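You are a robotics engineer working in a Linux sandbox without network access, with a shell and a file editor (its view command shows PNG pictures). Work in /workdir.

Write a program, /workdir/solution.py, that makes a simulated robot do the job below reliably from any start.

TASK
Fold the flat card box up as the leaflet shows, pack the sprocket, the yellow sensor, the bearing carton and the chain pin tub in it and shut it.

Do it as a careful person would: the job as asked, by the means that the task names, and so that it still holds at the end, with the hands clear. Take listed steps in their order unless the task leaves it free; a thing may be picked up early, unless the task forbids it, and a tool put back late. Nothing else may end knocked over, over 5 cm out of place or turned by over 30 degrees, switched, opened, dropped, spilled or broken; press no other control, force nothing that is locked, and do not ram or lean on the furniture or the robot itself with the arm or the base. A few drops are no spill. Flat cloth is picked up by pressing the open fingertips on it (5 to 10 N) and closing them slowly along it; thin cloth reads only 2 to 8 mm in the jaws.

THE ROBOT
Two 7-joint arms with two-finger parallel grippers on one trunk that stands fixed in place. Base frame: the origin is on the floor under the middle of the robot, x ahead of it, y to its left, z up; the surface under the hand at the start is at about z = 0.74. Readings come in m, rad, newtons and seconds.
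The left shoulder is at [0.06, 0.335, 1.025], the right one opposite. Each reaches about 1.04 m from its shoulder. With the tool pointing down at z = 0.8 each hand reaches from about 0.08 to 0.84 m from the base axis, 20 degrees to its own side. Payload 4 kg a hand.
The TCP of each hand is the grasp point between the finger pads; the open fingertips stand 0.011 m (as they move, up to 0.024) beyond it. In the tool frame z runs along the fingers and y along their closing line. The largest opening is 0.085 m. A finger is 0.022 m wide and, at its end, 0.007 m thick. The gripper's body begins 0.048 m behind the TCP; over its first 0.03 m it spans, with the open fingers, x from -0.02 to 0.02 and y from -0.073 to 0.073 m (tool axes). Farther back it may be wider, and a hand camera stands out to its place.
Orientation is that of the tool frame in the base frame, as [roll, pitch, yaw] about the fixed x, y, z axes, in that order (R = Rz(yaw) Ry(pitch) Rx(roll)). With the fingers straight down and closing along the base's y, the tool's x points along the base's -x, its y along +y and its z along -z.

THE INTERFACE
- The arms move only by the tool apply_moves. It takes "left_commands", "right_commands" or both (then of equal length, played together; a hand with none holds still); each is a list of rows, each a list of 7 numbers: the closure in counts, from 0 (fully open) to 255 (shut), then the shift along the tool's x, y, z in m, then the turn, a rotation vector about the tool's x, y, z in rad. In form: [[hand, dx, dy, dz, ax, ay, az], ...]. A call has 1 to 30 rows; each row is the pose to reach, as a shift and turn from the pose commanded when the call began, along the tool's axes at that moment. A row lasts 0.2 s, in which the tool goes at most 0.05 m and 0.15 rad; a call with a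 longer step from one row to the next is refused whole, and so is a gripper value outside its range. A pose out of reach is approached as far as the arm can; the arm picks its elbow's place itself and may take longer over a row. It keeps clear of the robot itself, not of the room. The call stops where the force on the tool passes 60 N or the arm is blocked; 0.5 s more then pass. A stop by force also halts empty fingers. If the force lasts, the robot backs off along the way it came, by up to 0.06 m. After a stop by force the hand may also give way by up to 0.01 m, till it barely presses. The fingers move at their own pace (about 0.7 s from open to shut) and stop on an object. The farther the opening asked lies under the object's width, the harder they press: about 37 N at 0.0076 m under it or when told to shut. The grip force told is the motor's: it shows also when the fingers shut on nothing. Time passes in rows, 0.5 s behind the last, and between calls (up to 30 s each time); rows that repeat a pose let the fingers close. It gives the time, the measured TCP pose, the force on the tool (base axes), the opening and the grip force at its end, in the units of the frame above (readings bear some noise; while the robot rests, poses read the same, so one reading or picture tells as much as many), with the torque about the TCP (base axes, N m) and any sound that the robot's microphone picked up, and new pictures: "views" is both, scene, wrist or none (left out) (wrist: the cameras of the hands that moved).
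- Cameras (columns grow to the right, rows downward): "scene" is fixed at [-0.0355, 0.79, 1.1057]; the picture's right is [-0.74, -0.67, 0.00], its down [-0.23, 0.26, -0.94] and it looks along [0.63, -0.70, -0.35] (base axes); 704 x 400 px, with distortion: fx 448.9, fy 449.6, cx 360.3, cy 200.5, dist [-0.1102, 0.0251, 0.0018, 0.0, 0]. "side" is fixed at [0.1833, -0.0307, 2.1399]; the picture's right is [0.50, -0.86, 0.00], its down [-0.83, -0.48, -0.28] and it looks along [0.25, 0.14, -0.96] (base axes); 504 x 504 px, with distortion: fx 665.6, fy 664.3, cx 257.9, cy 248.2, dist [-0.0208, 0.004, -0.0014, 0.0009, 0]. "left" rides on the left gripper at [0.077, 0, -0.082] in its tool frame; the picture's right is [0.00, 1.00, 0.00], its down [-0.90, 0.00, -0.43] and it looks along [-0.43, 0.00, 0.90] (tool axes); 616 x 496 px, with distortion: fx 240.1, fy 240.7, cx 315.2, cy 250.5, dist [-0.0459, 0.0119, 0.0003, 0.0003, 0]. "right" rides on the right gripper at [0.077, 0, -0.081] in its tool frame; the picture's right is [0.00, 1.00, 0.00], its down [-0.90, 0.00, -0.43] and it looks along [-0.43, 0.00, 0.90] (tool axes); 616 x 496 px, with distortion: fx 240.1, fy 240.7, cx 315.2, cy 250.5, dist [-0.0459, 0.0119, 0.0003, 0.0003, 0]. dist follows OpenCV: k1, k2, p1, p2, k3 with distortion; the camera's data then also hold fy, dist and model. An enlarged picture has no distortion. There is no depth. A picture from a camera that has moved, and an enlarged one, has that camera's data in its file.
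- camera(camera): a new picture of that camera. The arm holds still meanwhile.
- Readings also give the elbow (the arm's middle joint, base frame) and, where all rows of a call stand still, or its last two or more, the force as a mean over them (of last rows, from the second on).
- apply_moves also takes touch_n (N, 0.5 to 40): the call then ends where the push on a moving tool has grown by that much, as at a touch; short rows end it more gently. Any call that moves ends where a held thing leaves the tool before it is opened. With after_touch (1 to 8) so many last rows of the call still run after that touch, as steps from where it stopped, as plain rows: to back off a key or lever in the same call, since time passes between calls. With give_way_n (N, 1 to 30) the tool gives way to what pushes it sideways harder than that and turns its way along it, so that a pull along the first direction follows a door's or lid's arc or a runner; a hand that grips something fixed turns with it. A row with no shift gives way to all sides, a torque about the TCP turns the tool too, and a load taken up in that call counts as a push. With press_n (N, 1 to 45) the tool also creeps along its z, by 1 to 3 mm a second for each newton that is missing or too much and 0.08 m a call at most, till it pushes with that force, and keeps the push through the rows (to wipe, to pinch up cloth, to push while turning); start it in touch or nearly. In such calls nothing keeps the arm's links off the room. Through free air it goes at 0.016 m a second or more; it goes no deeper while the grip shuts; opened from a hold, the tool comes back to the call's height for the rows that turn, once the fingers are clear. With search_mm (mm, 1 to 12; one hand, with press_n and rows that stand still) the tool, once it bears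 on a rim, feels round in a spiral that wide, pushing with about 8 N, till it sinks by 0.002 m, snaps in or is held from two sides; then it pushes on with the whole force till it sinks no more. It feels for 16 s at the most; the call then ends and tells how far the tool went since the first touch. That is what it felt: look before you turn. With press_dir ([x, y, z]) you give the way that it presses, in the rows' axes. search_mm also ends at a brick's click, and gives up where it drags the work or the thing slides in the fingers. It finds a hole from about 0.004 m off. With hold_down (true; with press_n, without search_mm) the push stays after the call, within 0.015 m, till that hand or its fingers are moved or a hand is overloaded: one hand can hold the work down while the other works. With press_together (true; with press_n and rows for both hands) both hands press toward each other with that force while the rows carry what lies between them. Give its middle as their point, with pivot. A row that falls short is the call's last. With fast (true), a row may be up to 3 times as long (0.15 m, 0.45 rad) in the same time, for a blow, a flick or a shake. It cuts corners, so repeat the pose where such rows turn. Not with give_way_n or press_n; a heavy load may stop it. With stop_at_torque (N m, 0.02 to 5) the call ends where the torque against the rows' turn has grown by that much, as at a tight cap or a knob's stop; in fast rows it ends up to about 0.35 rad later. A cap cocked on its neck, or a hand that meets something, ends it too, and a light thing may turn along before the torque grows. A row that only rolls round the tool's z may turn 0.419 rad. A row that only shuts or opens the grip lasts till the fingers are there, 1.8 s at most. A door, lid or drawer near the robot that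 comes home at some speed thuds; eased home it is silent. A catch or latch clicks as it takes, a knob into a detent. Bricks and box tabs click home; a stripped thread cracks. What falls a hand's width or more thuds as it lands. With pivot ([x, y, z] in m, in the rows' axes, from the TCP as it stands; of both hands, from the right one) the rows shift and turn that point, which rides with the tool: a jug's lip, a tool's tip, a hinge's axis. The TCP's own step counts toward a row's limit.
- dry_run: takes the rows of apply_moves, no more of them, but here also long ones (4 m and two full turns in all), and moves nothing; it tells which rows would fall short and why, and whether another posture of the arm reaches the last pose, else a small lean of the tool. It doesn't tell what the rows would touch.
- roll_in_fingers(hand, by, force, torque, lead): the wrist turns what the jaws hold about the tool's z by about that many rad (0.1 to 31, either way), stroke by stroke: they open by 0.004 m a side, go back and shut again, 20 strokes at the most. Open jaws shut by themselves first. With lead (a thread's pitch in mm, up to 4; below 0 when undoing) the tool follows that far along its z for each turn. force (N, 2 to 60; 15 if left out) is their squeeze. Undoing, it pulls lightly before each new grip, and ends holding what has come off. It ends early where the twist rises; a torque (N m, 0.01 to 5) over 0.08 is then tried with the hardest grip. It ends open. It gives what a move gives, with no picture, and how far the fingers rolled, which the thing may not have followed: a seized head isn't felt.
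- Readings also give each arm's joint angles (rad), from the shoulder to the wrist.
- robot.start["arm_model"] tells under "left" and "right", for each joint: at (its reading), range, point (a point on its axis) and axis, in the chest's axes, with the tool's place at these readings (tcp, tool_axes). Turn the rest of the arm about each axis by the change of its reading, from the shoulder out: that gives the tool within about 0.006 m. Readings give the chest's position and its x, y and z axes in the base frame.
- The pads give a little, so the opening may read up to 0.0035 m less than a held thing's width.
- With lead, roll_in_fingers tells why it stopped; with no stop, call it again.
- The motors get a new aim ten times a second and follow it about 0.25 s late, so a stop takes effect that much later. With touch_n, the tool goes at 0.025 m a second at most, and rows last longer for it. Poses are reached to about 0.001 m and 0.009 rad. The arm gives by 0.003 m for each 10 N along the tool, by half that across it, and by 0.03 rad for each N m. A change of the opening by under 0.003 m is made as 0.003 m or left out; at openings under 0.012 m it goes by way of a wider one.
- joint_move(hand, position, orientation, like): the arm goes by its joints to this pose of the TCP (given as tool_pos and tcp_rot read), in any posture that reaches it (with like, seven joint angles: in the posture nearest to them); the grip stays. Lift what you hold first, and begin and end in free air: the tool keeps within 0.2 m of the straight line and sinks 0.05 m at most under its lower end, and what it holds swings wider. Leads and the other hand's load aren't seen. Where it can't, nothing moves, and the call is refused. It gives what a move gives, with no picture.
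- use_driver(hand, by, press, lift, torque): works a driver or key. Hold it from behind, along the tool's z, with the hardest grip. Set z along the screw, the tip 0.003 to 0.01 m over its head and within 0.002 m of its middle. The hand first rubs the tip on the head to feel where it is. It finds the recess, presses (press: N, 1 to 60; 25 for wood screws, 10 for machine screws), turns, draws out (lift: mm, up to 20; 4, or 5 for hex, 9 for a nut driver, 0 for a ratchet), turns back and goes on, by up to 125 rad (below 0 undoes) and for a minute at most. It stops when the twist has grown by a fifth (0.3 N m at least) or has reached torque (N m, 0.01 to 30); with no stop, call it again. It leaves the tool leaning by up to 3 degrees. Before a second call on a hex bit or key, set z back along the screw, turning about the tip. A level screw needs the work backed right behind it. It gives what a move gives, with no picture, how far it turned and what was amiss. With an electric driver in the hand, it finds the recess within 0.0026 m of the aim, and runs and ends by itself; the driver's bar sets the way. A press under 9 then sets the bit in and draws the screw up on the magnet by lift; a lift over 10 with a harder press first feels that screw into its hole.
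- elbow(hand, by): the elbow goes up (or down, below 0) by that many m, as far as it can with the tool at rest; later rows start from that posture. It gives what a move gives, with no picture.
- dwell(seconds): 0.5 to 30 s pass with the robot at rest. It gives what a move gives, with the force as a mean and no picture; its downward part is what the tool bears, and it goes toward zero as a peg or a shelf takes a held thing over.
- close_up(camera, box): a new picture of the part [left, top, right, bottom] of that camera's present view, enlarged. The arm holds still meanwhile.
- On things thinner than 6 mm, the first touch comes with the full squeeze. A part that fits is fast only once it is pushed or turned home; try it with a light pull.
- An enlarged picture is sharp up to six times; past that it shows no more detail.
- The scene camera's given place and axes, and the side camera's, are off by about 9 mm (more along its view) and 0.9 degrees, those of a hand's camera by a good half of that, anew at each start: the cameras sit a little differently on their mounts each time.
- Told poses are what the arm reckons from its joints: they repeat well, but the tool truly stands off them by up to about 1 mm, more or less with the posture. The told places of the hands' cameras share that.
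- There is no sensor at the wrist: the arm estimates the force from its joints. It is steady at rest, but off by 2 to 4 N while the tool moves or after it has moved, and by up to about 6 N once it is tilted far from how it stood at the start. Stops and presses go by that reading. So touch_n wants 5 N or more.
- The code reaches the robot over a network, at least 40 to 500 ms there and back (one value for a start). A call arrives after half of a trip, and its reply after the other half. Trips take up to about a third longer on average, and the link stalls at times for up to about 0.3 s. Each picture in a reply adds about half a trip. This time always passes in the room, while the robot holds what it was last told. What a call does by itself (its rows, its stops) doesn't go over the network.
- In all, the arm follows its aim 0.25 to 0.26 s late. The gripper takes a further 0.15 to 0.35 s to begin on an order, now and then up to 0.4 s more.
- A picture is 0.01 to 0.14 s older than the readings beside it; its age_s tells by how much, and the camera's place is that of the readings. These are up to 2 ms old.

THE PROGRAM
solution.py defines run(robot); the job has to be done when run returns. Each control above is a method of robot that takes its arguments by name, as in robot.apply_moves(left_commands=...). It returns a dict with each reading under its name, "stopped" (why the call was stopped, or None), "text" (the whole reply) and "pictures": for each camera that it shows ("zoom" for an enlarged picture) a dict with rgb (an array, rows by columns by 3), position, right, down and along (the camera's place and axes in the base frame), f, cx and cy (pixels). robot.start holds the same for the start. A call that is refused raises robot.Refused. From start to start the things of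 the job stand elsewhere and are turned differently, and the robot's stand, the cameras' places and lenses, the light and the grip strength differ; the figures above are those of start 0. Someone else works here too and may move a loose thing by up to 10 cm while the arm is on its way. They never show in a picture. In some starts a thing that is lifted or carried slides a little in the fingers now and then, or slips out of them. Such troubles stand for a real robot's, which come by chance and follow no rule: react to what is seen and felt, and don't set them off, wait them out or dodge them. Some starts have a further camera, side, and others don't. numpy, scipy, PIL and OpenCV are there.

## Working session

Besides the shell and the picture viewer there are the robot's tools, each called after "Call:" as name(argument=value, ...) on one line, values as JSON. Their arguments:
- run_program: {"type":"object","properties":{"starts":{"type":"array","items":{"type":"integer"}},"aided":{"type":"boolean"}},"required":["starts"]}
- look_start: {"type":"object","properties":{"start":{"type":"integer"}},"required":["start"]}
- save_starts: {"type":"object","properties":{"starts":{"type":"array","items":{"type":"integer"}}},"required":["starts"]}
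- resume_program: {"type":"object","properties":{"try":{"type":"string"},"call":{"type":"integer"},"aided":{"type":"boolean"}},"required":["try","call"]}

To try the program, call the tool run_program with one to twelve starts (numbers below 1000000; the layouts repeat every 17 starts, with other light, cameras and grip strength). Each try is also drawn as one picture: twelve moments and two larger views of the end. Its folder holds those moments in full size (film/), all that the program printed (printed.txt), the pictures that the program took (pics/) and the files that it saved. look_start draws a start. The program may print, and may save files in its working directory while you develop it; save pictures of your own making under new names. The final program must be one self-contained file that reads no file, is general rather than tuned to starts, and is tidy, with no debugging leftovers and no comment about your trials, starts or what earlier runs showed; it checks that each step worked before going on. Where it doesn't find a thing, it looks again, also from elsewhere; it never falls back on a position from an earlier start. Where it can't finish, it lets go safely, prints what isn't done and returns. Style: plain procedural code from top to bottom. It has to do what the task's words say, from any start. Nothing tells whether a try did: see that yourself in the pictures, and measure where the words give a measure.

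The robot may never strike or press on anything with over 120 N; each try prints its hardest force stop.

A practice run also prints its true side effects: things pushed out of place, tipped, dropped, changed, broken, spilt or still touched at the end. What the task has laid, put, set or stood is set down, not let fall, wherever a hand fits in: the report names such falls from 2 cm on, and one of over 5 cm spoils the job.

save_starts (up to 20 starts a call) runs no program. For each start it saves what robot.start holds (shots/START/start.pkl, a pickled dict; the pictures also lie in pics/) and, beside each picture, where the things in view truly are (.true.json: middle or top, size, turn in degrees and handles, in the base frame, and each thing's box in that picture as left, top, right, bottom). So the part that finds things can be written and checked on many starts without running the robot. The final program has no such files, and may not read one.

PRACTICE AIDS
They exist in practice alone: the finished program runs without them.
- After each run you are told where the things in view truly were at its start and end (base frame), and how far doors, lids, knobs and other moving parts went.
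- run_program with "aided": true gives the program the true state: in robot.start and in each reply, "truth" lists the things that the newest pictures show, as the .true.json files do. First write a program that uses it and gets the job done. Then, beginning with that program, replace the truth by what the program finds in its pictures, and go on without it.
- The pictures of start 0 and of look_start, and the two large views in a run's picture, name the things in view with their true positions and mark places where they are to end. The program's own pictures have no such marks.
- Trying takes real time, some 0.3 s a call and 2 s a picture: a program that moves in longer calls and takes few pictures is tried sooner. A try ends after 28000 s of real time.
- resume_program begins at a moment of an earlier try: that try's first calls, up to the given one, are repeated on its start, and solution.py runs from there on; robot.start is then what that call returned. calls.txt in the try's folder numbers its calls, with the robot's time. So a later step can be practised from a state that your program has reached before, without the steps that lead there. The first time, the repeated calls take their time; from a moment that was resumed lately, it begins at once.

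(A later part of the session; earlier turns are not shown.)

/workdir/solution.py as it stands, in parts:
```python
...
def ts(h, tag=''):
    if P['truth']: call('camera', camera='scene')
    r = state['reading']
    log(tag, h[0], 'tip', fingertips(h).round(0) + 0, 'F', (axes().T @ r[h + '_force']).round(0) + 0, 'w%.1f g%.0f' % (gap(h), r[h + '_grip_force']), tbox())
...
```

```bash
cd /workdir && cat dev/p2_see.py
```

```text
# ---------------------------------------------------------------- the box and the parts

CARD = 3.0


def mirrored(half):
    return half + [(-u, v) for u, v in half[::-1]]


def panels():
    """The blank as it lies flat: for each panel its parent, a point on its crease, the way out from there and its outline."""
    found = {
        'floor': (None, (0, 0), (0, 1), mirrored([(91.5, 91.5), (91.5, -91.5)])),
        'front wall': ('floor', (0, -91.5), (0, -1), mirrored([(93, -91.5), (93, -139.3)])),
        'wall top': ('front wall', (0, -139.3), (0, -1), mirrored([(88.5, -139.3), (88.5, -146.3)])),
        'inner wall': ('wall top', (0, -146.3), (0, -1), mirrored(
            [(88.5, -146.3), (86, -191.5), (67, -191.5), (65, -194.5), (34, -194.5), (32, -191.5)])),
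        'back wall': ('floor', (0, 91.5), (0, 1), mirrored([(93, 91.5), (93, 139.5)])),
        'lid': ('back wall', (0, 139.5), (0, 1), mirrored([(87.5, 139.5), (87.5, 310)])),
        'tuck': ('lid', (0, 310), (0, 1), mirrored([(82, 310), (72, 350)]))}
    for side, sign in (('near', -1), ('far', 1)):
        for name, parent, crease, out, outline in (
                ('side', 'floor', (91.5, 0), (1, 0), [(91.5, -88), (139.5, -88), (139.5, 88), (91.5, 88)]),
                ('front ear', side + ' side', (0, -88), (0, -1), [(94.5, -88), (137.5, -88), (137.5, -127), (128, -147), (94.5, -147)]),
                ('back ear', side + ' side', (0, 88), (0, 1), [(94.5, 88), (137.5, 88), (137.5, 123), (128, 143), (94.5, 143)]),
                ('wing', 'lid', (87, 0), (1, 0),
                 [(87, 145.5), (95, 147.5), (103, 152.5), (111, 161), (119, 174), (127, 189), (127, 288.5), (87, 305.5)])):
            found[f'{side} {name}'] = (parent, (sign * crease[0], crease[1]), (sign * out[0], out[1]),
                                       [(sign * u, v) for u, v in outline])
    return {name: (parent, vec(*crease, CARD / 2), vec(*out, 0), np.array([(u, v, CARD / 2) for u, v in outline]))
            for name, (parent, crease, out, outline) in found.items()}


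PANELS = panels()

# width, length and height of each part, and whether it is round
PARTS = {'sprocket': (52, 52, 24, True), 'yellow sensor': (32, 54, 21, False),
         'bearing carton': (52, 52, 20, False), 'chain pin tub': (48, 48, 27, True)}


def folded(angles):
    """The rotation and shift of each panel when the creases are bent by `angles`."""
    placed = {}
    for name, (parent, crease, out, _) in PANELS.items():
        rotation, shift = placed.get(parent, (np.eye(3), np.zeros(3)))
        bend = turn(np.cross(out, UP), angles[name]) if angles.get(name) else np.eye(3)
        placed[name] = rotation @ bend, shift + rotation @ (crease - bend @ crease)
    return placed


# ---------------------------------------------------------------- seeing

def look(hand):
    """A picture from a hand's camera, free of distortion and with its colours taken relative to the table's."""
    picture = call('camera', camera=hand)['pictures'][hand]
    lens = np.array([[picture['f'], 0, picture['cx']], [0, picture.get('fy', picture['f']), picture['cy']], [0, 0, 1]])
    rgb = cv2.undistort(np.ascontiguousarray(picture['rgb']), lens, vec(*picture.get('dist', [0] * 5)))
    rgb = cv2.GaussianBlur(rgb.astype(np.float32), (0, 0), 0.8) + 4
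    warmth = np.log(rgb[..., 0] / rgb[..., 2])
    lit = (rgb.mean(2) > 35) & (rgb[..., 1] < rgb[..., 2] * 1.2)
    bluest = lit & (warmth < np.percentile(warmth[lit], 10) + 0.15)
    return {'hand': hand, 'lens': lens, 'rgb': rgb / np.median(rgb[bluest], axis=0), 'place': 1000 * vec(*picture['position']),
            'axes': np.column_stack([picture['right'], picture['down'], picture['along']])}


def colours(rgb):
    """Masks of what the pixels show."""
    red, green, blue = np.moveaxis(np.log(np.maximum(rgb, 0.01)), -1, 0)
    warmth, tint, light = red - blue, green - (red + blue) / 2, rgb.mean(-1)
    return {'table': (abs(warmth) < 0.17) & (abs(tint) < 0.07) & (light > 0.3),
            'card': (abs(warmth - 0.8) < 0.18) & (abs(tint - 0.04) < 0.1) & (light > 0.25),
            'brown': (warmth > 0.62) & (abs(tint + 0.07 - 0.15 * warmth) < 0.1),
            'yellow': (warmth > 0.9) & (tint > 0.17),
            'green': (warmth < 0.55) & (tint > 0.12) & (light > 0.25),
            'red': (warmth > 0.6) & (tint < -0.12),
            'cream': (abs(warmth - 0.5) < 0.12) & (abs(tint - 0.04) < 0.07) & (light > 1.1)}


def camera(view):
    """The camera's place and axes in the box's frame, with the error of its mount taken out."""
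    mount = state['mount'][view['hand']]
    return to_box(view['place'] + view['axes'] @ mount[:3]), axes().T @ view['axes'] @ turn(mount[3:], 1)


def project(view, points):
    place, frame = camera(view)
    seen = (points - place) @ frame
    return (seen / np.maximum(seen[..., 2:], 10) @ view['lens'].T)[..., :2]


def sample(image, pixels):
    return cv2.remap(image, pixels.astype(np.float32), None, cv2.INTER_LINEAR)


def ground(xs, ys, height=0.0):
    """A level grid of places in the base frame, one row for each x, given in the box's frame."""
    x, y = np.meshgrid(xs, ys, indexing='ij')
    return to_box(np.stack([x, y, np.full(x.shape, TABLE + height)], axis=-1))


def silhouette(view, angles, names=PANELS):
    """The pixels that the named panels cover when the creases are bent by `angles`."""
    covered = np.zeros(view['rgb'].shape[:2], np.uint8)
    placed = folded(angles)
    for name in names:
        rotation, shift = placed[name]
        for face in (-CARD / 2, CARD / 2):
            pixels = project(view, (PANELS[name][3] + face * UP) @ rotation.T + shift)
            cv2.fillPoly(covered, [np.round(16 * pixels).astype(np.int32)], 1, shift=4)
    return covered


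def edge_points(view, span):
    """Points on the box's outline, each with the pixel up to `span` away where card is seen to meet table."""
    eye = camera(view)[0]
    covered = silhouette(view, state['angles']).astype(np.float32)
    offsets = np.arange(-span - 5, span + 3.1, 0.5)
    found = []
    for name, (rotation, shift) in folded(state['angles']).items():
        corners = PANELS[name][3]
        points, normals = [], []
        for start, end in zip(corners, np.roll(corners, -1, axis=0)):
            count = int(np.linalg.norm(end - start) / 8)
            normal = np.cross(end - start, UP) / np.linalg.norm(end - start)
            points += [start + (end - start) * (k + 0.5) / count for k in range(count)]
            normals += [normal * np.sign(normal @ (start - corners.mean(0)))] * count
        points, normals = np.array(points), np.array(normals)
        to_eye = (eye - shift) @ rotation - points
        points[:, 2] += CARD / 2 * np.sign(to_eye[:, 2]) * ((to_eye * normals).sum(1) < 0)
        pixels, outer, ahead = (project(view, (points + step) @ rotation.T + shift) for step in (0, normals, np.cross(normals, UP)))
        across = (ahead - pixels)[:, ::-1] * [1, -1]
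        across *= np.sign(((outer - pixels) * across).sum(1, keepdims=True)) / (np.linalg.norm(across, axis=1, keepdims=True) + 1e-9)
        profile = sample(view['rgb'], pixels[:, None] + offsets[:, None] * across[:, None])
        shows, warmth = colours(profile), profile[..., 0] - profile[..., 2]
        drop = (warmth[:, 8:-8] - warmth[:, 12:-4]) * ((shows['card'][:, :-16] | shows['card'][:, 4:-12]) & shows['table'][:, 16:])
        best = drop.argmax(1)
        weight = drop ** 4 * (abs(np.arange(drop.shape[1]) - best[:, None]) < 4)
        offset = weight @ offsets[10:-6] / (weight.sum(1) + 1e-12)
        good = (drop.max(1) > 0.08) & (sample(covered, (pixels + 3 * across)[None])[0] == 0)
        if good.any():
            found.append((name, points[good], across[good], (pixels + offset[:, None] * across)[good]))
    return found


def fit(views, creases=(), spans=(8, 4, 3), mount=None):
    """Shift the box's model, bend the named creases and correct a camera's mount till the outline matches the pictures.

    Returns how many points of the outline agree.
    """
    start = vec(*state['frame'], *(state['angles'].get(name, 0) for name in creases), *(state['mount'][mount] if mount else ()))
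    doubt = vec(10, 10, 3, *[5] * len(creases), *([4, 4, 4, 0.5, 0.5, 0.5] if mount else ()))

    def misses(change, edges):
        values = start + change
        set_frame(*values[:3])
        state['angles'].update(zip(creases, values[3:]))
        if mount:
            state['mount'][mount] = values[-6:]
        placed = folded(state['angles'])
        return np.concatenate([[]] + [((project(view, points @ placed[name][0].T + placed[name][1]) - pixels) * across).sum(1)
                                      for view, (name, points, across, pixels) in edges])

    def costs(change, edges, scale):
        miss = misses(change, edges) / scale
        return np.concatenate([change / doubt, scale * np.sign(miss) * np.sqrt(np.log1p(miss ** 2))])

    change = np.zeros(len(start))
    for span in spans:
        edges = [(view, edge) for view in views for edge in edge_points(view, span)]
        change = least_squares(costs, change, args=(edges, span / 4), x_scale=doubt, max_nfev=12).x
        agreeing = int((abs(misses(change, edges)) < 1.5).sum())
    return agreeing


def likeliest_angle(view, crease, angles):
    """The one of `angles` at which the box covers the most card and the least table in the picture."""
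    shows = colours(view['rgb'])
    gain = shows['card'].astype(np.float32) - shows['table']
    return float(max(angles, key=lambda angle: (gain * silhouette(view, {**state['angles'], crease: angle})).sum()))


def map_of(views, xs, ys):
    """How often each cell of a grid on the table is seen as card and as bare table."""
    seen = [colours(sample(view['rgb'], project(view, ground(xs, ys)))) for view in views]
    return sum(shows['card'] * 1 for shows in seen), sum(shows['table'] * 1 for shows in seen)


def find_box(views):
    """Search the whole table for the box, set the frame on it and tell whether it was found."""
    cell = 5
    xs, ys = np.arange(-200, 1300, cell), np.arange(-900, 1200, cell)
    card, table = map_of(views, xs, ys)
    gain = np.sign(card - table).astype(np.float32)
    outlines = [PANELS[name][3] @ rotation.T + shift for name, (rotation, shift) in folded(state['angles']).items()]
    matches = []
    for yaw in state['frame'][2] + np.arange(-42, 43, 3) if state['angles'] else range(-180, 180, 3):
        shape = np.zeros((161, 161), np.uint8)
        for outline in outlines:
            cv2.fillPoly(shape, [np.round((outline @ turn(UP, yaw).T)[:, 1::-1] / cell + 80).astype(np.int32)], 1)
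        template = 2.0 * shape - cv2.dilate(shape, np.ones((9, 9), np.uint8))
        _, score, _, (column, row) = cv2.minMaxLoc(cv2.matchTemplate(gain, template.astype(np.float32), cv2.TM_CCORR))
        matches.append((score / abs(template).sum(), xs[row + 80], ys[column + 80], yaw))
    score, *frame = max(matches)
    set_frame(*frame)
    return score > 0.4 and fit(views, spans=(10, 6)) > 40


def misplaced(view):
    """Whether the picture shows table where the box's firm panels should be."""
    covered = cv2.erode(silhouette(view, state['angles'], set(PANELS) - state['loose']), np.ones((5, 5), np.uint8))
    table = cv2.erode(colours(view['rgb'])['table'].astype(np.uint8), np.ones((5, 5), np.uint8))
    return (covered & table).sum() > 0.015 * covered.sum()


def find_parts(view):
    """The parts that stand free in a picture: for each its place in the base frame, its yaw and how slanted the view of it is."""
    eye = to_base(camera(view)[0])
    xs, ys = (np.arange(-450, 450, 1.5) + middle for middle in eye[:2])
    pixels = project(view, ground(xs, ys, 13))
    shows = colours(sample(view['rgb'], pixels))
    box = sample(cv2.dilate(silhouette(view, state['angles']), np.ones((9, 9), np.uint8)), pixels) > 0
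    things = (~shows['table'] & ~(shows['brown'] & box)).astype(np.uint8)
    things = cv2.morphologyEx(things, cv2.MORPH_OPEN, cv2.getStructuringElement(cv2.MORPH_ELLIPSE, (3, 3)))
    found = {}
    for contour in cv2.findContours(things, cv2.RETR_LIST, cv2.CHAIN_APPROX_NONE)[0]:
        if not 1100 < cv2.contourArea(contour) * 1.5 ** 2 < 5200:
            continue
        blob = cv2.drawContours(np.zeros_like(things), [contour], 0, 1, -1)
        blob = cv2.morphologyEx(blob, cv2.MORPH_OPEN, np.ones((7, 7), np.uint8)) > 0
        if blob.sum() < 400:
            continue
        share = {colour: shows[colour][blob].mean() for colour in shows}
        name = ('yellow sensor' if share['yellow'] > 0.3 else 'chain pin tub' if share['red'] > 0.08 else
                'bearing carton' if share['green'] > 0.08 else 'sprocket' if share['cream'] > 0.2 else None)
        rows, columns = np.nonzero(blob)
        cells = np.column_stack([xs[rows], ys[columns]]).astype(np.float32)
        middle, sides, yaw = cv2.minAreaRect(cells)
        if name and max(sides) < 90:
            slant = np.linalg.norm(middle - eye[:2]) / (eye[2] - TABLE)
            found[name] = (vec(*middle, TABLE), yaw if sides[0] < sides[1] else yaw + 90, slant)
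    return found
```

```bash
cd /workdir && cat dev/p3_table.py
```

```text
# ---------------------------------------------------------------- looking round

TRIES = 4
XS, YS = np.arange(100, 1000, 5), np.arange(-700, 900, 5)


def overhead(x, y, height, spin=0, lean=0):
    """The pose of an open hand over a place given in the base frame."""
    return tip(to_box([x, y, TABLE + height]), axes().T @ aim(spin, lean, 180), OPEN)


def stand_aside(hand):
    rise(hand, 250 if state['angles'].get('back wall', 0) > 10 else CLEAR)
    move(hand, [overhead(400, 480 if hand == 'left' else -250, 250)])


def note_parts(views):
    """Keep the straightest sighting of each part and return the names of those seen."""
    sightings = sorted((item for view in views for item in find_parts(view).items()), key=lambda item: -item[1][2])
    state['parts'].update(sightings)
    return {name for name, _ in sightings}


def survey(hands, wanted):
    """Look over the table from above, and again from other places till the box and the wanted parts are found."""
    for hand in hands:
        stand_aside(hand)
    for shift in (0, 70, -70):
        views = []
        for x, lean in ((330, 0), (570, 10)):
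            for hand in hands:
                y = (300 if hand == 'left' else -180) + shift
                move(hand, [overhead(x - shift / 2, y, 280 - abs(shift) / 2, lean=lean)])
                views.append(look(hand))
        if (len(hands) == 1 or find_box(views)) and note_parts(views) >= set(wanted):
            return views
    raise RuntimeError('the box or a part cannot be found')


def calibrate(hand, views):
    """Find how a hand's camera sits on its mount, from pictures of the blank taken with the wrist spun both ways."""
    views = [view for view in views if view['hand'] == hand]
    middle = to_base([0, 70 if hand == 'left' else -10, 0])
    for spin, shift in ((0, (-40, 0)), (80, (0, -40)), (-75, (0, 50))):
        reach = middle[:2] + shift - SHOULDER[hand][:2]
        x, y = SHOULDER[hand][:2] + reach * min(1, 640 / np.linalg.norm(reach))
        move(hand, [overhead(x, y, 150, spin)])
        views.append(look(hand))
    state['mount'][hand] = np.zeros(6)
    return fit(views, spans=(14, 8, 4, 3), mount=hand) > 120 and not any(misplaced(view) for view in views)


def inspect(hand, v, *creases, u=-45, height=205):
    """Look down on the box from over `v`, find where it stands and measure the named creases.

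    Returns False if the box had gone elsewhere and had to be sought.
    """
    rise(hand)
    move(hand, [tip([u, v, height], aim(), OPEN)])
    view = state['view'] = look(hand)
    state['loose'] |= set(creases)
    for spans in ((8, 4), (4, 3)):
        for crease in creases:
            state['angles'][crease] = likeliest_angle(view, crease, range(0, 112, 4))
        agreeing = fit([view], sorted(state['loose']), spans)
    if agreeing > 20 and not misplaced(view):
        return True
    survey(HANDS, ())
    return False


def free_room(views):
    """For each cell of the table's map, how far it is from the table's edge and from things that are not of the job."""
    card, table = map_of(views, XS, YS)
    bare = cv2.morphologyEx((table > card).astype(np.uint8), cv2.MORPH_OPEN, np.ones((5, 5), np.uint8))
    cells = ground(XS, YS)
    ours = over_blank(cells, 15)
    for place, _, _ in state['parts'].values():
        ours |= np.linalg.norm(cells - to_box(place), axis=-1) < 55
    labels = cv2.connectedComponents(bare | ours)[1]
    largest = bare & (labels == np.bincount(labels[bare > 0]).argmax())
    top = cv2.fillConvexPoly(np.zeros_like(bare), cv2.convexHull(cv2.findNonZero(largest)), 1)
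    free = cv2.morphologyEx(top & (bare | ours), cv2.MORPH_CLOSE, np.ones((5, 5), np.uint8))
    return 5 * cv2.distanceTransform(np.pad(free, 1), cv2.DIST_L2, 5)[1:-1, 1:-1]


def over_blank(places, margin):
    """Whether places in the box's frame lie within `margin` of the rectangle round the flat blank."""
    return (abs(places[..., 0]) < 140 + margin) & (abs(places[..., 1] - 78) < 273 + margin)


# ---------------------------------------------------------------- moving the parts

def grasp_spin(name):
    """The spin of the hand that fits the part and keeps the fingers best clear of its neighbours and the walls."""
    width, length, _, is_round = PARTS[name]
    place, yaw, _ = state['parts'][name]
    place = to_box(place)
    period = 15 if is_round else 90 if width == length else 180
    spins = [spin for spin in (yaw - state['frame'][2] + 90) % period + np.arange(-360, 360, period) if -70 <= spin < 110]
    others = [to_box(other[0]) for other_name, other in state['parts'].items() if other_name != name]

    def merit(spin):
        fingers = [place + side * (width / 2 + 15) * vec(-sin(spin), cos(spin), 0) for side in (-1, 1)]
        room = [np.linalg.norm(finger - other) - 30 for finger in fingers for other in others]
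        room += [abs(abs(finger).max() - 88) for finger in fingers if state['angles']]
        return min(*room, 20) - abs(spin) / 30

    return max(spins, key=merit)


def grasp_pose(name, place, rotation, height, opening):
    """The pose in which the jaws, once they are on the part, hold it with its foot at `height` over `place`."""
    return (*tip([*place[:2], height + 5], rotation, PARTS[name][0])[:2], opening)


def pick(name, height):
    """Take a part from wherever it is now and lift it to `height`. Tells whether the right hand holds it."""
    hand, width = 'right', PARTS[name][0]
    for _ in range(2 * TRIES):
        place = to_box(state['parts'][name][0])
        rotation = reaching(hand, place, grasp_spin(name))
        rise(hand, 70)
        move(hand, [grasp_pose(name, place, rotation, 70, OPEN)])
        if name not in note_parts([look(hand)]):
            move(hand, [tip(place + [-40, 0, 190], reaching(hand, place + 190 * UP), OPEN)])
            if name not in note_parts([look(hand)]):
                survey([hand], [name])
        elif np.linalg.norm(to_box(state['parts'][name][0]) - place) < 10:
            break
    else:
        raise RuntimeError(f'the {name} cannot be found')
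    place = to_box(state['parts'][name][0])
    rotation = reaching(hand, place, grasp_spin(name))
    floor = CARD * (abs(place).max() < 90)
    move(hand, [grasp_pose(name, place, rotation, 33, width + 20)] * 2)
    if move(hand, [grasp_pose(name, place, rotation, floor, width + 20)], touch_n=8)['stopped']:
        return False
    grip(hand, 0)
    if holds(name):
        move(hand, [shifted(hand, height * UP)], step=25)
    return holds(name)


def holds(name):
    return abs(gap('right') - PARTS[name][0]) < 9


def carry(name, spot, spin, height, floor=0.0):
    """Move a part to `spot`, set it down by touch and look whether it stands there."""
    hand = 'right'
    rotation = reaching(hand, spot, spin)
    if pick(name, height):
        move(hand, [grasp_pose(name, spot, rotation, height, 0)], step=25)
        if holds(name):
            move(hand, [grasp_pose(name, spot, rotation, floor + 18, 0)], step=15)
            move(hand, [grasp_pose(name, spot, rotation, floor - 1, 0)], step=4, touch_n=7)
            state['parts'][name] = (to_base(spot), 0, 0)
    grip(hand, PARTS[name][0] + 9)
    rise(hand)
    move(hand, [tip(spot + [-50, 0, 150], reaching(hand, spot + 150 * UP), OPEN)])
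    return name in note_parts([look(hand)]) and np.linalg.norm(to_box(state['parts'][name][0]) - spot) < 12


# ---------------------------------------------------------------- making room

def room_at(room, places):
    return room[np.searchsorted(XS[:-1], places[..., 0]), np.searchsorted(YS[:-1], places[..., 1])]


def work_place(room):
    """Where the blank is to lie, square to the robot: on the table, off the leaflet and in reach of both hands."""
    middles = np.stack(np.meshgrid(np.arange(400, 600, 5), np.arange(0, 200, 5), [TABLE]), axis=-1).reshape(-1, 3)
    corners = [(-135, -147), (-135, 143), (-125, 290), (0, -200), (165, -147), (165, 0), (165, 143), (150, 235), (135, 290), (80, 350)]
    cramped = sum(np.maximum(0, 20 - room_at(room, middles + [u, v, 0])) for u, v in corners)
    spans = [np.linalg.norm(middles + [u, v, HAND_LENGTH] - SHOULDER[hand], axis=1)
             for hand, u, v in (('left', -146, 235), ('left', 157, 10), ('right', 120, -35))]
    strain = np.maximum(0, np.maximum(ARM_SPAN[0] - 10 - np.min(spans, axis=0), np.max(spans, axis=0) - ARM_SPAN[1]))
    cost = cramped + 3 * strain + np.linalg.norm(middles - [480, 130, TABLE], axis=1) / 10
    return vec(*middles[cost.argmin(), :2], 0)


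def slide_path(goal):
    """The frames that the blank goes through: first a turn about its middle, then straight to `goal`."""
    middle, yaw = to_base([0, 78, 0])[:2], state['frame'][2]
    frames = [vec(*(middle - 78 * vec(-sin(angle), cos(angle))), angle) for angle in np.linspace(yaw, goal[2], 2 + int(abs(yaw - goal[2]) / 3))]
    return frames + list(np.linspace(frames[-1], goal, 2 + int(np.linalg.norm(goal - frames[-1]) / 12)))


def in_the_way(places, goal, margin=0):
    """Whether parts at these places in the base frame would be met by the sliding blank or by the hands that fold it."""
    def within(frame, distance):
        return over_blank((places - vec(*frame[:2], TABLE)) @ turn(UP, frame[2]), distance + margin)

    return np.any([within(frame, 45) for frame in slide_path(goal)] + [within(goal, 75)], axis=0)


def clear_parts(room, goal):
    """Set the parts that are in the way aside, each on the nearest free spot."""
    cells = to_base(ground(XS, YS))
    reach = np.linalg.norm(cells[..., :2] - SHOULDER['right'][:2], axis=-1)
    for _ in range(len(PARTS) + TRIES):
        blocking = [name for name in PARTS if in_the_way(state['parts'][name][0], goal)]
        if not blocking:
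            return
        name = min(blocking, key=lambda each: state['parts'][each][0][1])
        spacing = np.min([np.linalg.norm(cells - state['parts'][other][0], axis=-1) for other in PARTS if other != name], axis=0)
        cost = np.linalg.norm(cells - state['parts'][name][0], axis=-1) + 20 * np.maximum(0, 100 - spacing)
        cost[(room < 55) | (reach < 290) | (reach > 660) | in_the_way(cells, goal, 20)] = np.inf
        if np.isinf(cost).all():
            raise RuntimeError(f'there is no free spot for the {name}')
        carry(name, to_box(cells.reshape(-1, 3)[cost.argmin()]), 0, 35)
    raise RuntimeError('the parts could not be cleared away from the blank')


def slide_blank(room, goal):
    """Press the two ends of the blank, where the table bears them, and slide it toward `goal`."""
    ends = {'left': [vec(u, v, 0) for v in (325, 290, 250, 200) for u in (0, 55, -55)],
            'right': [vec(u, v, 0) for v in (-160, -115, -60) for u in (0, 55, -55)]}
    touches = {}
    for hand in HANDS:
        spot = max(ends[hand], key=lambda end: min(20, room_at(room, to_base(end))))
        rotation = reaching(hand, spot)
        touches[hand] = spot + (11 * abs(rotation[2, 0]) + 6 * abs(rotation[2, 1]) - 3.5) * UP, rotation
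        rise(hand)
        move(hand, [tip(spot + CLEAR * UP, rotation), tip(spot + 18 * UP, rotation)])
    for hand in HANDS:
        move(hand, [tip(*touches[hand])], step=5)
    poses = {hand: [] for hand in HANDS}
    for frame in slide_path(goal):
        set_frame(*frame)
        for hand in HANDS:
            poses[hand].append(tip(*touches[hand]))
    for first in range(0, len(poses['left']), 30):
        if play({hand: poses[hand][first:first + 30] for hand in HANDS})['stopped']:
            break
    for hand in HANDS:
        rise(hand)


def make_room():
    """Find everything, clear the parts away from the blank and bring it to where both hands can work on it."""
    get_ready()
    for _ in range(TRIES):
        views = survey(HANDS, PARTS)
        stand_aside('right')
        seen = calibrate('left', views)
        stand_aside('left')
        if seen and calibrate('right', views):
            break
    else:
        raise RuntimeError('the blank cannot be measured')
    note_parts(views)
    room = free_room(views)
    goal = work_place(room)
    for _ in range(2 * TRIES):
        clear_parts(room, goal)
        if (abs(state['frame'] - goal) < (6, 12, 2)).all():
            return
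        slide_blank(room, goal)
        inspect('right', -20)
    raise RuntimeError('the blank could not be slid into place')
```

```bash
cd /workdir && cat dev/p4_fold.py; cat dev/probe.py; cat lg; ls runs | tail -20
```

```text
# ---------------------------------------------------------------- folding

def other(hand):
    return HANDS[1 - HANDS.index(hand)]


def hold_down(hand, spot, lean, toward, v, *creases):
    """Hold the card down at `spot` with a leaning hand, and look at the box from over `v` with the other."""
    state['hold'] = hand, spot, lean, toward, v
    rotation = aim(0, lean, toward)
    for _ in range(TRIES):
        rise(hand)
        move(hand, [tip([*spot, CLEAR], rotation), tip([*spot, 60], rotation)])
        free = not move(hand, [tip([*spot, 14], rotation)], touch_n=10)['stopped']
        if free:
            press(hand, 40, -UP, [shifted(hand)] * 4, hold_down=True)
        if inspect(other(hand), v, *creases) and free:
            return
    raise RuntimeError('the box is not where the hands expect it')


def measure(*creases):
    """Look at the held box again and return the smallest angle of the named creases."""
    if not inspect(other(state['hold'][0]), state['hold'][-1], *creases):
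        hold_down(*state['hold'], *creases)
    return min(state['angles'][crease] for crease in creases)


def on_flap(flap, distance, height):
    """The pose with the tip of the outer finger's pad at `distance` out from a flap's crease and at `height`."""
    crease, out, _, opening, lean = flap
    return tip(crease + distance * out + height * UP, aim(90 * abs(out[0]), lean, heading(out)), opening, pad=-out)


def lift_edge(hand, flap, angle):
    """Press a rubber pad against the edge of a flat flap and take it up by `angle`, so that it stays a little open."""
    _, out, width, _, _ = flap
    move(hand, [on_flap(flap, width + 7, CLEAR), on_flap(flap, width + 7, 5)])
    move(hand, [on_flap(flap, width + 7, -1), on_flap(flap, width + 2, 0), on_flap(flap, width - 4.5, 0)], step=4)
    arc = [shifted(hand, width * (sin(a) * UP - (1 - cos(a)) * out)) for a in np.arange(3, angle + 1, 3)]
    press(hand, 15, -out, [shifted(hand)] * 6 + arc)
    wait(1.5)
    move(hand, [on_flap(flap, width + 12, width * sin(angle))])
    sync(hand)


def push_over(hand, flap, angle, seconds):
    """Get under the edge of a flap that stands a little open and bend it to `angle` for a while, as card springs back."""
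    width = flap[2]
    radius = width - 9
    move(hand, [on_flap(flap, width + 12, CLEAR), on_flap(flap, width + 12, 15), on_flap(flap, width + 12, 2)])
    up = [on_flap(flap, width * cos(a) - 1, np.clip(width * sin(a) - 10, 2, radius)) for a in range(15, 80, 10)]
    over = [on_flap(flap, radius * cos(a) + 1.5 * sin(a), 1.5 + radius * sin(a) - 1.5 * cos(a)) for a in np.linspace(85, angle, 6)]
    move(hand, up + over, step=12)
    wait(seconds)
    ts(hand, 'held')
    move(hand, over[::-1] + [on_flap(flap, 20, radius), on_flap(flap, 20, CLEAR)], step=20)


def fold_flap(name, along, width, hold, over, seconds, least):
    """Stand a flap up with the left hand while the right one holds the card down beside it."""
    _, crease, out, _ = PANELS[name]
    flap = (vec(crease[0], crease[1] + along, 0), out, width, 56, 6)
    state['loose'] |= {child for child in PANELS if PANELS[child][0] == name}
    stand_aside('left')
    hold_down('right', *hold, np.clip(flap[0][1] + 25, 60, 270), name)
    for attempt in range(TRIES):
        if state['angles'][name] < least - 20:
            lift_edge('left', flap, 39)
            measure(name)
        push_over('left', flap, over + 3 * attempt, seconds)
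        if measure(name) >= least:
            return
    raise RuntimeError(f'the {name} does not stay up')


def fold_ear(hand, side, end):
    """Sweep an ear in with the inner finger and run on along the wall, which bends the ear right back."""
    def at(u, v, z=16):
        return tip([side * u, end * v, z], aim(90), 27, pad=vec(-side, 0, 0))

    move(hand, [at(155, 135, CLEAR), at(155, 135, 30), at(155, 135)])
    move(hand, [at(103, 128), at(103, 96), at(97.5, 88), at(97.5, 38)], step=12)
    wait(2.5)
    move(hand, [at(98, 104), at(98, 112, 30), at(98, 112, CLEAR)], step=20)


def fold_ears(hand, end):
    """Fold in the two ears at the back (end 1) or at the front (end -1)."""
    ears = {side: f'{name} {"back" if end > 0 else "front"} ear' for side, name in ((-1, 'near'), (1, 'far'))}
    stand_aside(hand)
    hold_down(other(hand), (0, -115 * end), 30, -90 * end, 50 * end)
    for _ in range(TRIES):
        for side, ear in ears.items():
            if state['angles'].get(ear, 0) < 70:
                fold_ear(hand, side, end)
                state['angles'][ear] = 86
        if measure(*ears.values()) >= 70:
            return
    raise RuntimeError('the ears do not stay folded in')


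def at_front(inward, height, lean, opening, pad=None):
    """A pose of the right hand at `inward` from the front wall's crease, with the wrist leant out by `lean`."""
    return tip([15, inward - 91.5, height], aim(0, lean, -90), opening, pad)


def raise_front():
    """Push the lifted inner wall upright, pinch it and carry it up, which bends the front wall's crease."""
    hand, inward = 'right', vec(0, 1, 0)
    move(hand, [at_front(-112, height, 8, 42, inward) for height in (CLEAR, 20, 6)])
    move(hand, [at_front(-98, 6, 8, 42, inward), at_front(-88, 18, 8, 42, inward), at_front(-72, 29, 0, 42, inward)], step=12)
    move(hand, [at_front(-51, 27, 0, 0)] * 6)
    ts(hand, 'pinch')
    way = []
    for part in np.linspace(0, 1, 12)[1:]:
        wall, top, lean = 5 + 83 * part, 40 * part - 25, 20 * part
        way.append(at_front(-47.8 * cos(wall) + 7 * sin(top) + 15 * sin(lean), 1.5 + 47.8 * sin(wall) + 7 * cos(top) + 15 * cos(lean), -lean, 0))
    move(hand, way)
    wait(6)
    move(hand, [shifted(hand, opening=42)] * 4 + [at_front(-30, 75, 0, 42), at_front(-35, 115, 0, 42), at_front(-110, 115, 15, 42)], step=25)
    sync(hand)
    state['angles'].update({'wall top': 32, 'inner wall': 5})


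def roll_front():
    """Stand the front wall up with the outer finger, roll the inner wall over the ears with the other and squeeze the two.

    If the inner wall's tabs stick on the floor, a squeeze at a slant bends it farther.
    """
    hand, outward = 'right', vec(0, -1, 0)
    move(hand, [at_front(-80, 130, 15, 55, outward), at_front(-80, 68, 40, 55, outward)])
    move(hand, [at_front(*place, outward) for place in ((-10, 72, 40, 55), (38, 73, 40, 55), (38, 54, 15, 46))], step=12)
    ts(hand, 'over')
    places = (36, 45, 15, 44), (31, 34, 10, 37), (21, 26, 5, 25), (13, 21, 0, 16)
    move(hand, [at_front(*place, outward) for place in places for _ in range(7)] + [at_front(3.5, 19, 0, 0)] * 6, step=8)
    ts(hand, 'shut')
    if 15 < gap(hand) < 30:
        move(hand, [at_front(15, 17, 0, 34)] * 3 + [at_front(7, 16, -20, 46)] * 3 + [at_front(2, 17, -20, 0)] * 8, step=8)
        ts(hand, 'squeezed')
        move(hand, [at_front(3.5, 17, lean, 0) for lean in (-15, -10, -5, 0) for _ in range(3)])
        ts(hand, 'upright')
    return 6 < gap(hand) < 15


def seat_tabs():
    """Press on the doubled wall while the other hand eases and squeezes it, which walks its tabs into the floor's slots."""
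    leant = aim(90, 32, 180)
    rise('left')
    move('left', [tip([-80, -55, CLEAR], leant), tip([-68, -86.5, 80], leant), tip([-68, -86.5, 63], leant)])
    press('left', 30, -UP, [shifted('left')] * 8, hold_down=True)
    for _ in range(2 * TRIES):
        grip('right', 13)
        grip('right', 0)
        if state['clicks'] >= 2:
            break
    ts('left', 'seated')
    grip('right', 30)
    rise('right')
    stand_aside('left')


def hold_for_front():
    state['loose'] |= {'front wall', 'wall top', 'inner wall'}
    stand_aside('right')
    hold_down('left', (0, 55), 22, 90, -90)


def stand_front():
    hold_for_front()
    for attempt in range(TRIES):
        if attempt == 0 or measure('wall top') < 12:
            lift_edge('right', (vec(0, -141, 0), vec(0, -1, 0), 50.5, 42, 8), 51)
            measure('wall top')
        raise_front()
        if measure('front wall') > 30:
            return
    raise RuntimeError('the front wall does not stay up')


def lock_front():
    for attempt in range(TRIES):
        hold_for_front()
        if roll_front():
            seat_tabs()
        else:
            grip('right', 70)
        state['angles'].update({'wall top': 90, 'inner wall': 90})
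        inspect('right', -90, 'front wall')
        if state['angles']['front wall'] > 80 and (state['clicks'] >= 2 or attempt > 0):
            state['angles'].update({name: 90 for name in state['loose']})
            state['loose'].clear()
            return
        state['angles'].update({'wall top': 50, 'inner wall': 55})
    raise RuntimeError('the front wall does not lock')


def raise_lid():
    """Carry the lid up by its near wing, which bends the back wall's crease and leaves the lid half open."""
    def at(angle, opening=0, off=20, along=143.5):
        place = [-84.5, 91.5 + along * cos(angle) - off * sin(angle), 1.5 + along * sin(angle) + off * cos(angle)]
        return tip(place, aim(90, 45 - angle, 90), opening)

    hand = 'left'
    stand_aside(hand)
    for _ in range(TRIES):
        hold_down('right', (45, 5), 22, -60, 200)
        move(hand, [at(0, 30, 90, 200), at(0, 30)])
        move(hand, [at(0)] * 5)
        ts(hand, 'pinch')
        move(hand, [at(angle) for angle in range(4, 81, 4)])
        ts(hand, 'carry')
        wait(8)
        move(hand, [at(angle) for angle in (70, 60, 50, 42)] + [at(42, 30)] * 4 + [at(42, 30, 75)])
        sync(hand)
        rise(hand, 250)
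        state['loose'].add('lid')
        if inspect(hand, 170, 'back wall', height=260) and state['angles']['back wall'] > 22:
            return
    raise RuntimeError('the lid does not stay up')


# ---------------------------------------------------------------- packing and shutting

# for each part: where it goes in the box, and a spin of the hand that leaves room for the fingers there
LAYOUT = {'sprocket': ((-39, -34), -45), 'yellow sensor': ((40, -38), 0),
          'bearing carton': ((-34, 40), 90), 'chain pin tub': ((40, 38), -45)}


def pack():
    stand_aside('left')
    for _ in range(len(PARTS) + 2 * TRIES):
        if inspect('right', -10):
            seen = note_parts([state['view']])
            missing = [name for name in LAYOUT if name not in seen or abs(to_box(state['parts'][name][0])).max() > 62]
            if not missing:
                return
            spot, spin = LAYOUT[missing[0]]
            carry(missing[0], vec(*spot, 0), spin, 65, CARD)
    raise RuntimeError('not all parts are in the box')


def behind_lid(angle, radius=120):
    """The left fingers against the back of the lid, which is bent by `angle` from the upright back wall."""
    return tip([0, 102.5 - radius * sin(angle) + 1.5 * cos(angle), 49.5 + radius * cos(angle) + 1.5 * sin(angle)], aim(90))


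def on_tuck(gape, bend, radius=33):
    """The right fingers against the tuck, bent by `bend`, while the lid is `gape` short of shut."""
    v = 91.5 - 170.5 * cos(gape) - radius * cos(bend - gape) - 1.5 * sin(bend - gape)
    z = 49.5 + 170.5 * sin(gape) - radius * sin(bend - gape) + 1.5 * cos(bend - gape)
    return tip([0, v - 3.3, z + 5.6], aim(0, 60, -90))


def shut_lid(bend):
    """The left hand swings the lid over while the right one first backs the box and then steers the tuck in."""
    low = aim(0, 60, -90)
    move('right', [tip([0, -125, CLEAR], low), tip([0, -125, 33], low), tip([0, -97.5, 33], low)])
    rise('left', 220)
    move('left', [tip([0, 335, 220], aim(90)), tip([0, 335, 50], aim(90))])
    move('left', [tip([0, 103.5 + 218 * cos(a), 218 * sin(a) - 50 + a / 5], aim(90)) for a in range(25, 91, 5)], step=20)
    move('left', [behind_lid(a, np.interp(a, [0, 60], [140, 120])) for a in range(5, 69, 7)], step=12)
    ts('left', 'shut 68')
    move('right', [shifted('right', (0, -25, 5)), tip([0, -125, 88], low)])
    move('right', [on_tuck(22, angle) for angle in np.linspace(50, bend, 6)], step=8)
    ts('right', 'tuck')
    gapes = np.linspace(22, 12, 8)
    play({'left': [behind_lid(90 - gape) for gape in gapes],
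          'right': [on_tuck(gape, bend, np.interp(gape, [12, 22], [27, 33])) for gape in gapes]})
    ts('right', 'in')
    move('right', [shifted('right', (0, -40, 10))], step=8)
    move('left', [behind_lid(angle) for angle in (82, 86, 90)], step=4, touch_n=20)
    ts('left', 'down')
    wait(5)
    move('left', [shifted('left', 60 * UP)], step=10)


def shut_box():
    for attempt in range(TRIES):
        inspect('right', -30, height=260)
        shut_lid(110 + 6 * attempt)
        stand_aside('right')
        state['angles'].update({'back wall': 88, 'lid': 92, 'tuck': 87})
        state['loose'].clear()
        rise('left', 250)
        wait(5)
        shut = any(inspect('left', 0, u=50, height=230) for _ in range(2)) and likeliest_angle(state['view'], 'lid', range(0, 93, 2)) > 86
        stand_aside('left')
        if shut:
            return
        state['angles'].update({'back wall': 52, 'lid': 52, 'tuck': 64})
        state['loose'] = {'back wall', 'lid', 'tuck', 'near wing', 'far wing'}
    raise RuntimeError('the lid does not stay shut')


# ---------------------------------------------------------------- the job

STEPS = [('making room', make_room),
         ('the near side', fold_flap, 'near side', 10, 48, ((60, 0), 40, -70), 153, 15, 83),
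         ('the far side', fold_flap, 'far side', 10, 48, ((-55, 0), 40, -90), 153, 15, 83),
         ('the back ears', fold_ears, 'left', 1),
         ('the front ears', fold_ears, 'right', -1),
         ('standing the front wall up', stand_front),
         ('locking the front wall', lock_front),
         ('the near wing', fold_flap, 'near wing', 235, 40, ((55, 220), 40, -100), 162, 12, 88),
         ('the far wing', fold_flap, 'far wing', 235, 40, ((-50, 220), 40, -100), 162, 12, 88),
         ('the tuck', fold_flap, 'tuck', 0, 40, ((0, 190), 35, -100), 115, 8, 55),
         ('raising the lid', raise_lid),
         ('packing the parts', pack),
         ('shutting the box', shut_box)]


def let_go(hand):
    """Set down what the hand holds, open it and take it clear."""
    sync(hand)
    if state[hand][2] == 0 and gap(hand) > 1.5:
        if any(abs(gap(hand) - size[0]) < 3 for size in PARTS.values()):
            move(hand, [shifted(hand, -fingertips(hand)[2] * UP)], touch_n=7)
        grip(hand, gap(hand) + 20)
    stand_aside(hand)


def succeeds(name, step, *arguments):
    try:
        step(*arguments)
        return True
    except (RuntimeError, state['robot'].Refused) as trouble:
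        print(f'Trouble with {name}: {trouble}.')
        return False


def run(robot):
    begin(robot)
    for number, step in enumerate(STEPS):
        for _ in range(2):
            if succeeds(*step):
                break
            for hand in sorted(HANDS, key=gap, reverse=True):
                succeeds(f'clearing the {hand} hand', let_go, hand)
        else:
            print(f'Not done: {", ".join(name for name, *_ in STEPS[number:])}.')
            return
    print('The box is folded, packed and shut.')

# ================================================================ DEV PROBE
import pickle as _pk, time as _tm
np.set_printoptions(precision=1, suppress=True, linewidth=200)
_LOG = open('log.txt', 'w', buffering=1)
P = {'n': 0, 'truth': {}, 'fresh': {}, 'pics': []}
def log(*a): print('#%d %.0fs' % (P['n'], state['reading']['clock']), *a, file=_LOG)
_call0 = call
_ST = open('states.pkl', 'wb', buffering=0)
def _dump(): _pk.dump((P['n'], {k: v for k, v in state.items() if k not in ('robot',)} | {'reading': {k: v for k, v in state['reading'].items() if k not in ('pictures', 'arm_model', 'truth')}} | {'P': {k: P[k] for k in ('truth', 'fresh')}}), _ST)
def play(poses, _play=play, **options):
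    _dump(); P['in'] = 1
    return _play(poses, **options)
def call(control, **arguments):
    if not P.pop('in', 0): _dump()
    r = _call0(control, **arguments)
    P['n'] += 1
    for t in r.get('truth') or []:
        n = t['name'].replace('flat card box ', '')
        if n in (*PARTS, 'flat card box', 'leaflet') and n in P['truth']:
            d = 1000 * (vec(*t['centre']) - P['truth'][n]['centre'])
            if np.linalg.norm(d) > 15: log('   moved', n, d.round(), 'since #%d' % P['fresh'][n])
        P['truth'][n] = t; P['fresh'][n] = P['n']
    extra = [l for l in r['text'].split('\n') if l.strip() and not l.startswith(('left_', 'right_', 'left joints', 'right joints', 'chest', 'clock', 'truth'))]
    if extra and control not in ('camera', 'close_up'): log('   says:', ' '.join(extra).replace('the commanded pose is now the measured one', '')[:150])
    if control == 'camera' and arguments['camera'] in HANDS:
        h = arguments['camera']
        P['pics'].append(dict(tag='', n=P['n'], hand=h, truth=dict(P['truth']), fresh=dict(P['fresh']), cam={k: v for k, v in r['pictures'][h].items() if k != 'rgb'},
                              state={k: _pk.loads(_pk.dumps(state[k])) for k in ('frame', 'angles', 'mount', 'parts')}))
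        _pk.dump(P['pics'], open('meta.pkl', 'wb'))
    return r
def _tn(n): return {'tuck': 'lid flap', 'floor': 'flat card box'}.get(n, n.replace('near', 'left').replace('far', 'right').replace(' wing', ' lid wing'))
def _ab(n): return ''.join(w[0] for w in n.split()).upper() if ' ' in n else n
def tbox():
    T = P['truth']; new = lambda n: P['fresh'].get(n, -9) >= P['n'] - 1
    if not T: return ''
    b = T.get('flat card box'); e = '?'
    if new('flat card box'): e = '%s y%.1f' % (to_box(1000 * vec(*b['centre']))[:2].round(0) + 0, b['yaw'] - state['frame'][2])
    ch = ''
    for n in PANELS:
        t = T.get(_tn(n))
        if t and 'now' in t and abs(t['now'] - P.setdefault('last', {}).get(n, 0)) > 0.7: P['last'][n] = t['now']; ch += ' %s=%.1f' % (_ab(n), t['now'])
    return 'err' + e + ' true:' + ch
def ts(h, tag=''):
    if P['truth']: call('camera', camera='scene')
    r = state['reading']
    log(tag, h[0], 'tip', fingertips(h).round(0) + 0, 'F', (axes().T @ r[h + '_force']).round(0) + 0, 'w%.1f g%.0f' % (gap(h), r[h + '_grip_force']), tbox())
def _wrap(name, fmt):
    f = globals().get(name)
    if f is None: return
    def g(*a, **k):
        try: r = f(*a, **k)
        except RuntimeError as e: log(name, 'RAISED', e); raise
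        log(name, fmt(r, *a, **k)); return r
    globals()[name] = g
def _perr(n):
    t = P['truth'].get(n)
    return '' if not t else 'vis err %s tilt %s' % ((state['parts'][n][0] - 1000 * vec(*t['centre']))[:2].round(0) + 0, t['tilt'])
_wrap('inspect', lambda r, h, v, *c, **k: '%s %s %s %s %s' % (h[0], 'ok' if r else 'LOST', state['frame'], ' '.join('%s~%.1f' % (_ab(n), state['angles'][n]) for n in c), tbox()))
_wrap('calibrate', lambda r, h, v: '%s %s %s %s %s' % (h[0], r, state['frame'], state['mount'][h], tbox()))
_wrap('survey', lambda r, *a: '%s %s' % (state['frame'], {n[:3]: p[0][:2].round().tolist() for n, p in state['parts'].items()}))
_wrap('work_place', lambda r, *a: r)
_wrap('pick', lambda r, n, h: '%s %s w%.1f g%.0f %s' % (n, r, gap('right'), state['reading']['right_grip_force'], _perr(n)))
_wrap('carry', lambda r, n, spot, *a, **k: '%s %s to %s off %s %s' % (n, r, to_base(spot)[:2].round(), (to_box(state['parts'][n][0]) - spot)[:2].round(0) + 0, _perr(n)))
def resume(robot):
    begin(robot); n, s = _pk.loads(_RESUME); P['n'] = n; P.update(s.pop('P')); state.update(s)
#!/bin/bash
# lg [run prefix] [from pattern] [max lines]
cd /workdir; n=$(ls -d runs/* | tail -1 | cut -d/ -f2 | cut -d_ -f1); [ -n "$1" ] && n=$1; for d in runs/${n}*; do echo "== $d"; cat $d/log.txt | sed 's/\[ */[/g; s/  */ /g; s/\. / /g; s/\.\]/]/g; s/\.0\([],]\)/\1/g; s/says: stopped in row/STOP/; s/the held thing left the tool/left/; s/the force on the tool changed.*/touch/' | cut -c1-200 | sed -n "/${2:-.}/,\$p" | head -${3:-500}; grep -v "^$" $d/printed.txt | tail -2 | cut -c1-200; done
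054_start3
055_start3
056_start3
057_start3
058_start3
059_start4
060_start1
061_start3
062_start0
062_start1
062_start2
062_start3
062_start4
062_start6
063_start1
063_start10
063_start5
063_start7
063_start8
063_start9
```

```bash
cd /workdir && ./lg 063 "shut 68" 14 | cut -c1-170; ls runs/063_start9; cat runs/063_start9/printed.txt | tail
```

```text
== runs/063_start1
#398 894s shut 68 l tip [0 -8 95] F [3 2 2] w0.0 g11 err[3 0] y-0.1 true: lid=67.9
#401 898s tuck r tip [0 -74 86] F [1 -6 1] w0.0 g17 err[3 0] y-0.1 true: lid=71.2 tuck=100.1
#403 900s in r tip [0 -78 63] F [0 -5 3] w0.0 g17 err[3 0] y-0.1 true: lid=81.9 tuck=98.6
#406 907s down l tip [0 -17 50] F [2 0 2] w0.0 g12 err[3 0] y-0.1 true: lid=93.0 tuck=86.6
#414 929s inspect l ok [535.3 92.9 -1.6] err[0 1] y-0.4 true: BW=87.4
The box is folded, packed and shut.
== runs/063_start10
#418 1014s shut 68 l tip [1 -8 97] F [1 0 1] w0.0 g14 err[-1 2] y-0.1 true: lid=66.9
#421 1019s tuck r tip [1 -74 86] F [0 -4 2] w0.0 g19 err[-1 2] y-0.1 true: lid=69.6 tuck=101.1
#423 1022s in r tip [1 -77 63] F [0 -3 2] w0.0 g20 err[-1 2] y-0.1 true: lid=80.2
#426 1028s down l tip [1 -17 53] F [0 -3 2] w0.0 g14 err[-1 2] y-0.1 true: lid=91.6 tuck=87.8
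#434 1052s inspect l ok [501.6 141.9 -1 ] err[-2 0] y0.0 true: BW=87.3 FBE=89.4
The box is folded, packed and shut.
== runs/063_start5
#405 950s shut 68 l tip [0 -9 95] F [0 0 3] w0.0 g29 err[0 2] y0.7 true: lid=68.0
#408 955s tuck r tip [0 -73 86] F [-2 -6 -2] w0.0 g29 err[0 2] y0.7 true: lid=71.3 tuck=99.3
#410 957s in r tip [0 -77 64] F [-1 -3 -3] w0.0 g29 err[0 2] y0.7 true: lid=82.2 tuck=94.3
#413 962s down l tip [-1 -18 51] F [-1 0 4] w0.0 g29 err[0 3] y0.7 true: WT=85.5 lid=92.6 tuck=87.0
#421 985s inspect l ok [500.3 135.8 -0.5] err[-1 0] y0.5 true: BW=87.4
The box is folded, packed and shut.
== runs/063_start7
#433 960s shut 68 l tip [0 -8 95] F [0 0 0] w0.0 g22 err[-1 1] y-0.3 true: lid=67.6
#436 964s tuck r tip [1 -75 85] F [0 -4 0] w0.0 g26 err[-1 1] y-0.3 true: lid=70.5 tuck=99.0
#438 966s in r tip [1 -77 62] F [0 -2 -2] w0.0 g26 err[-1 1] y-0.3 true: lid=81.3
#441 970s down l tip [0 -17 51] F [1 -1 2] w0.0 g22 err[-1 1] y-0.3 true: lid=92.5 tuck=87.1
#449 993s inspect l ok [541.4 94.2 -1.2] err[-2 1] y0.2 true: BW=87.4
The box is folded, packed and shut.
== runs/063_start8
#397 939s shut 68 l tip [-2 -9 97] F [-2 2 3] w0.0 g30 err[-2 0] y0.1 true: lid=66.9
#400 944s tuck r tip [0 -74 85] F [1 -2 2] w0.0 g23 err[-2 0] y0.1 true: lid=72.1 tuck=100.2
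#402 947s in r tip [-1 -78 62] F [1 1 0] w0.0 g23 err[-2 0] y0.1 true: lid=81.1 tuck=101.9
#405 952s down l tip [-2 -19 53] F [-2 0 4] w0.0 g30 err[-2 0] y0.1 true: lid=91.9 tuck=87.6
#413 975s inspect l ok [500.2 128.1 -1.4] err[-1 1] y0.4 true: BW=87.3
The box is folded, packed and shut.
== runs/063_start9
#377 885s shut 68 l tip [0 -8 95] F [0 1 2] w0.0 g35 err[-1 1] y-0.1 true: lid=68.0
#380 890s tuck r tip [0 -73 86] F [-1 -1 0] w0.0 g34 err[-1 1] y-0.1 true: lid=73.8 tuck=96.1
#382 893s in r tip [1 -78 63] F [0 -1 1] w0.0 g34 err[-1 2] y-0.1 true: lid=82.1 tuck=96.8
#385 898s down l tip [0 -17 51] F [1 0 5] w0.0 g34 err[-1 2] y-0.1 true: lid=92.8 tuck=86.8 FW=91.2
#393 923s inspect l ok [503.7 140 -0.2] err[-1 1] y0.2 true: BW=87.4
The box is folded, packed and shut.
calls.txt
film
film.png
log.txt
meta.pkl
pics
printed.txt
solution.py
states.pkl
The box is folded, packed and shut.
```

```bash
cd /workdir && sed -i 's/for angle in (82, 86, 90)\], step=4, touch_n=20)/for angle in (82, 86, 90.6)], step=4, touch_n=20)/' dev/p4_fold.py && python3 - <<'E'
s=open('/workdir/mk').read()
s=s.replace("if a!=['final']:","if a==['final']:\n    import re; src=re.sub(r'(?m)^\\s*ts\\(.*\\n','',src)\nelse:")
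open('/workdir/mk','w').write(s)
E
./mk final && grep -c "ts(" solution.py; grep -n " ts(" solution.py; wc -l solution.py; ./mk probe
```

```text
ok
15
1061 solution.py
ok
```

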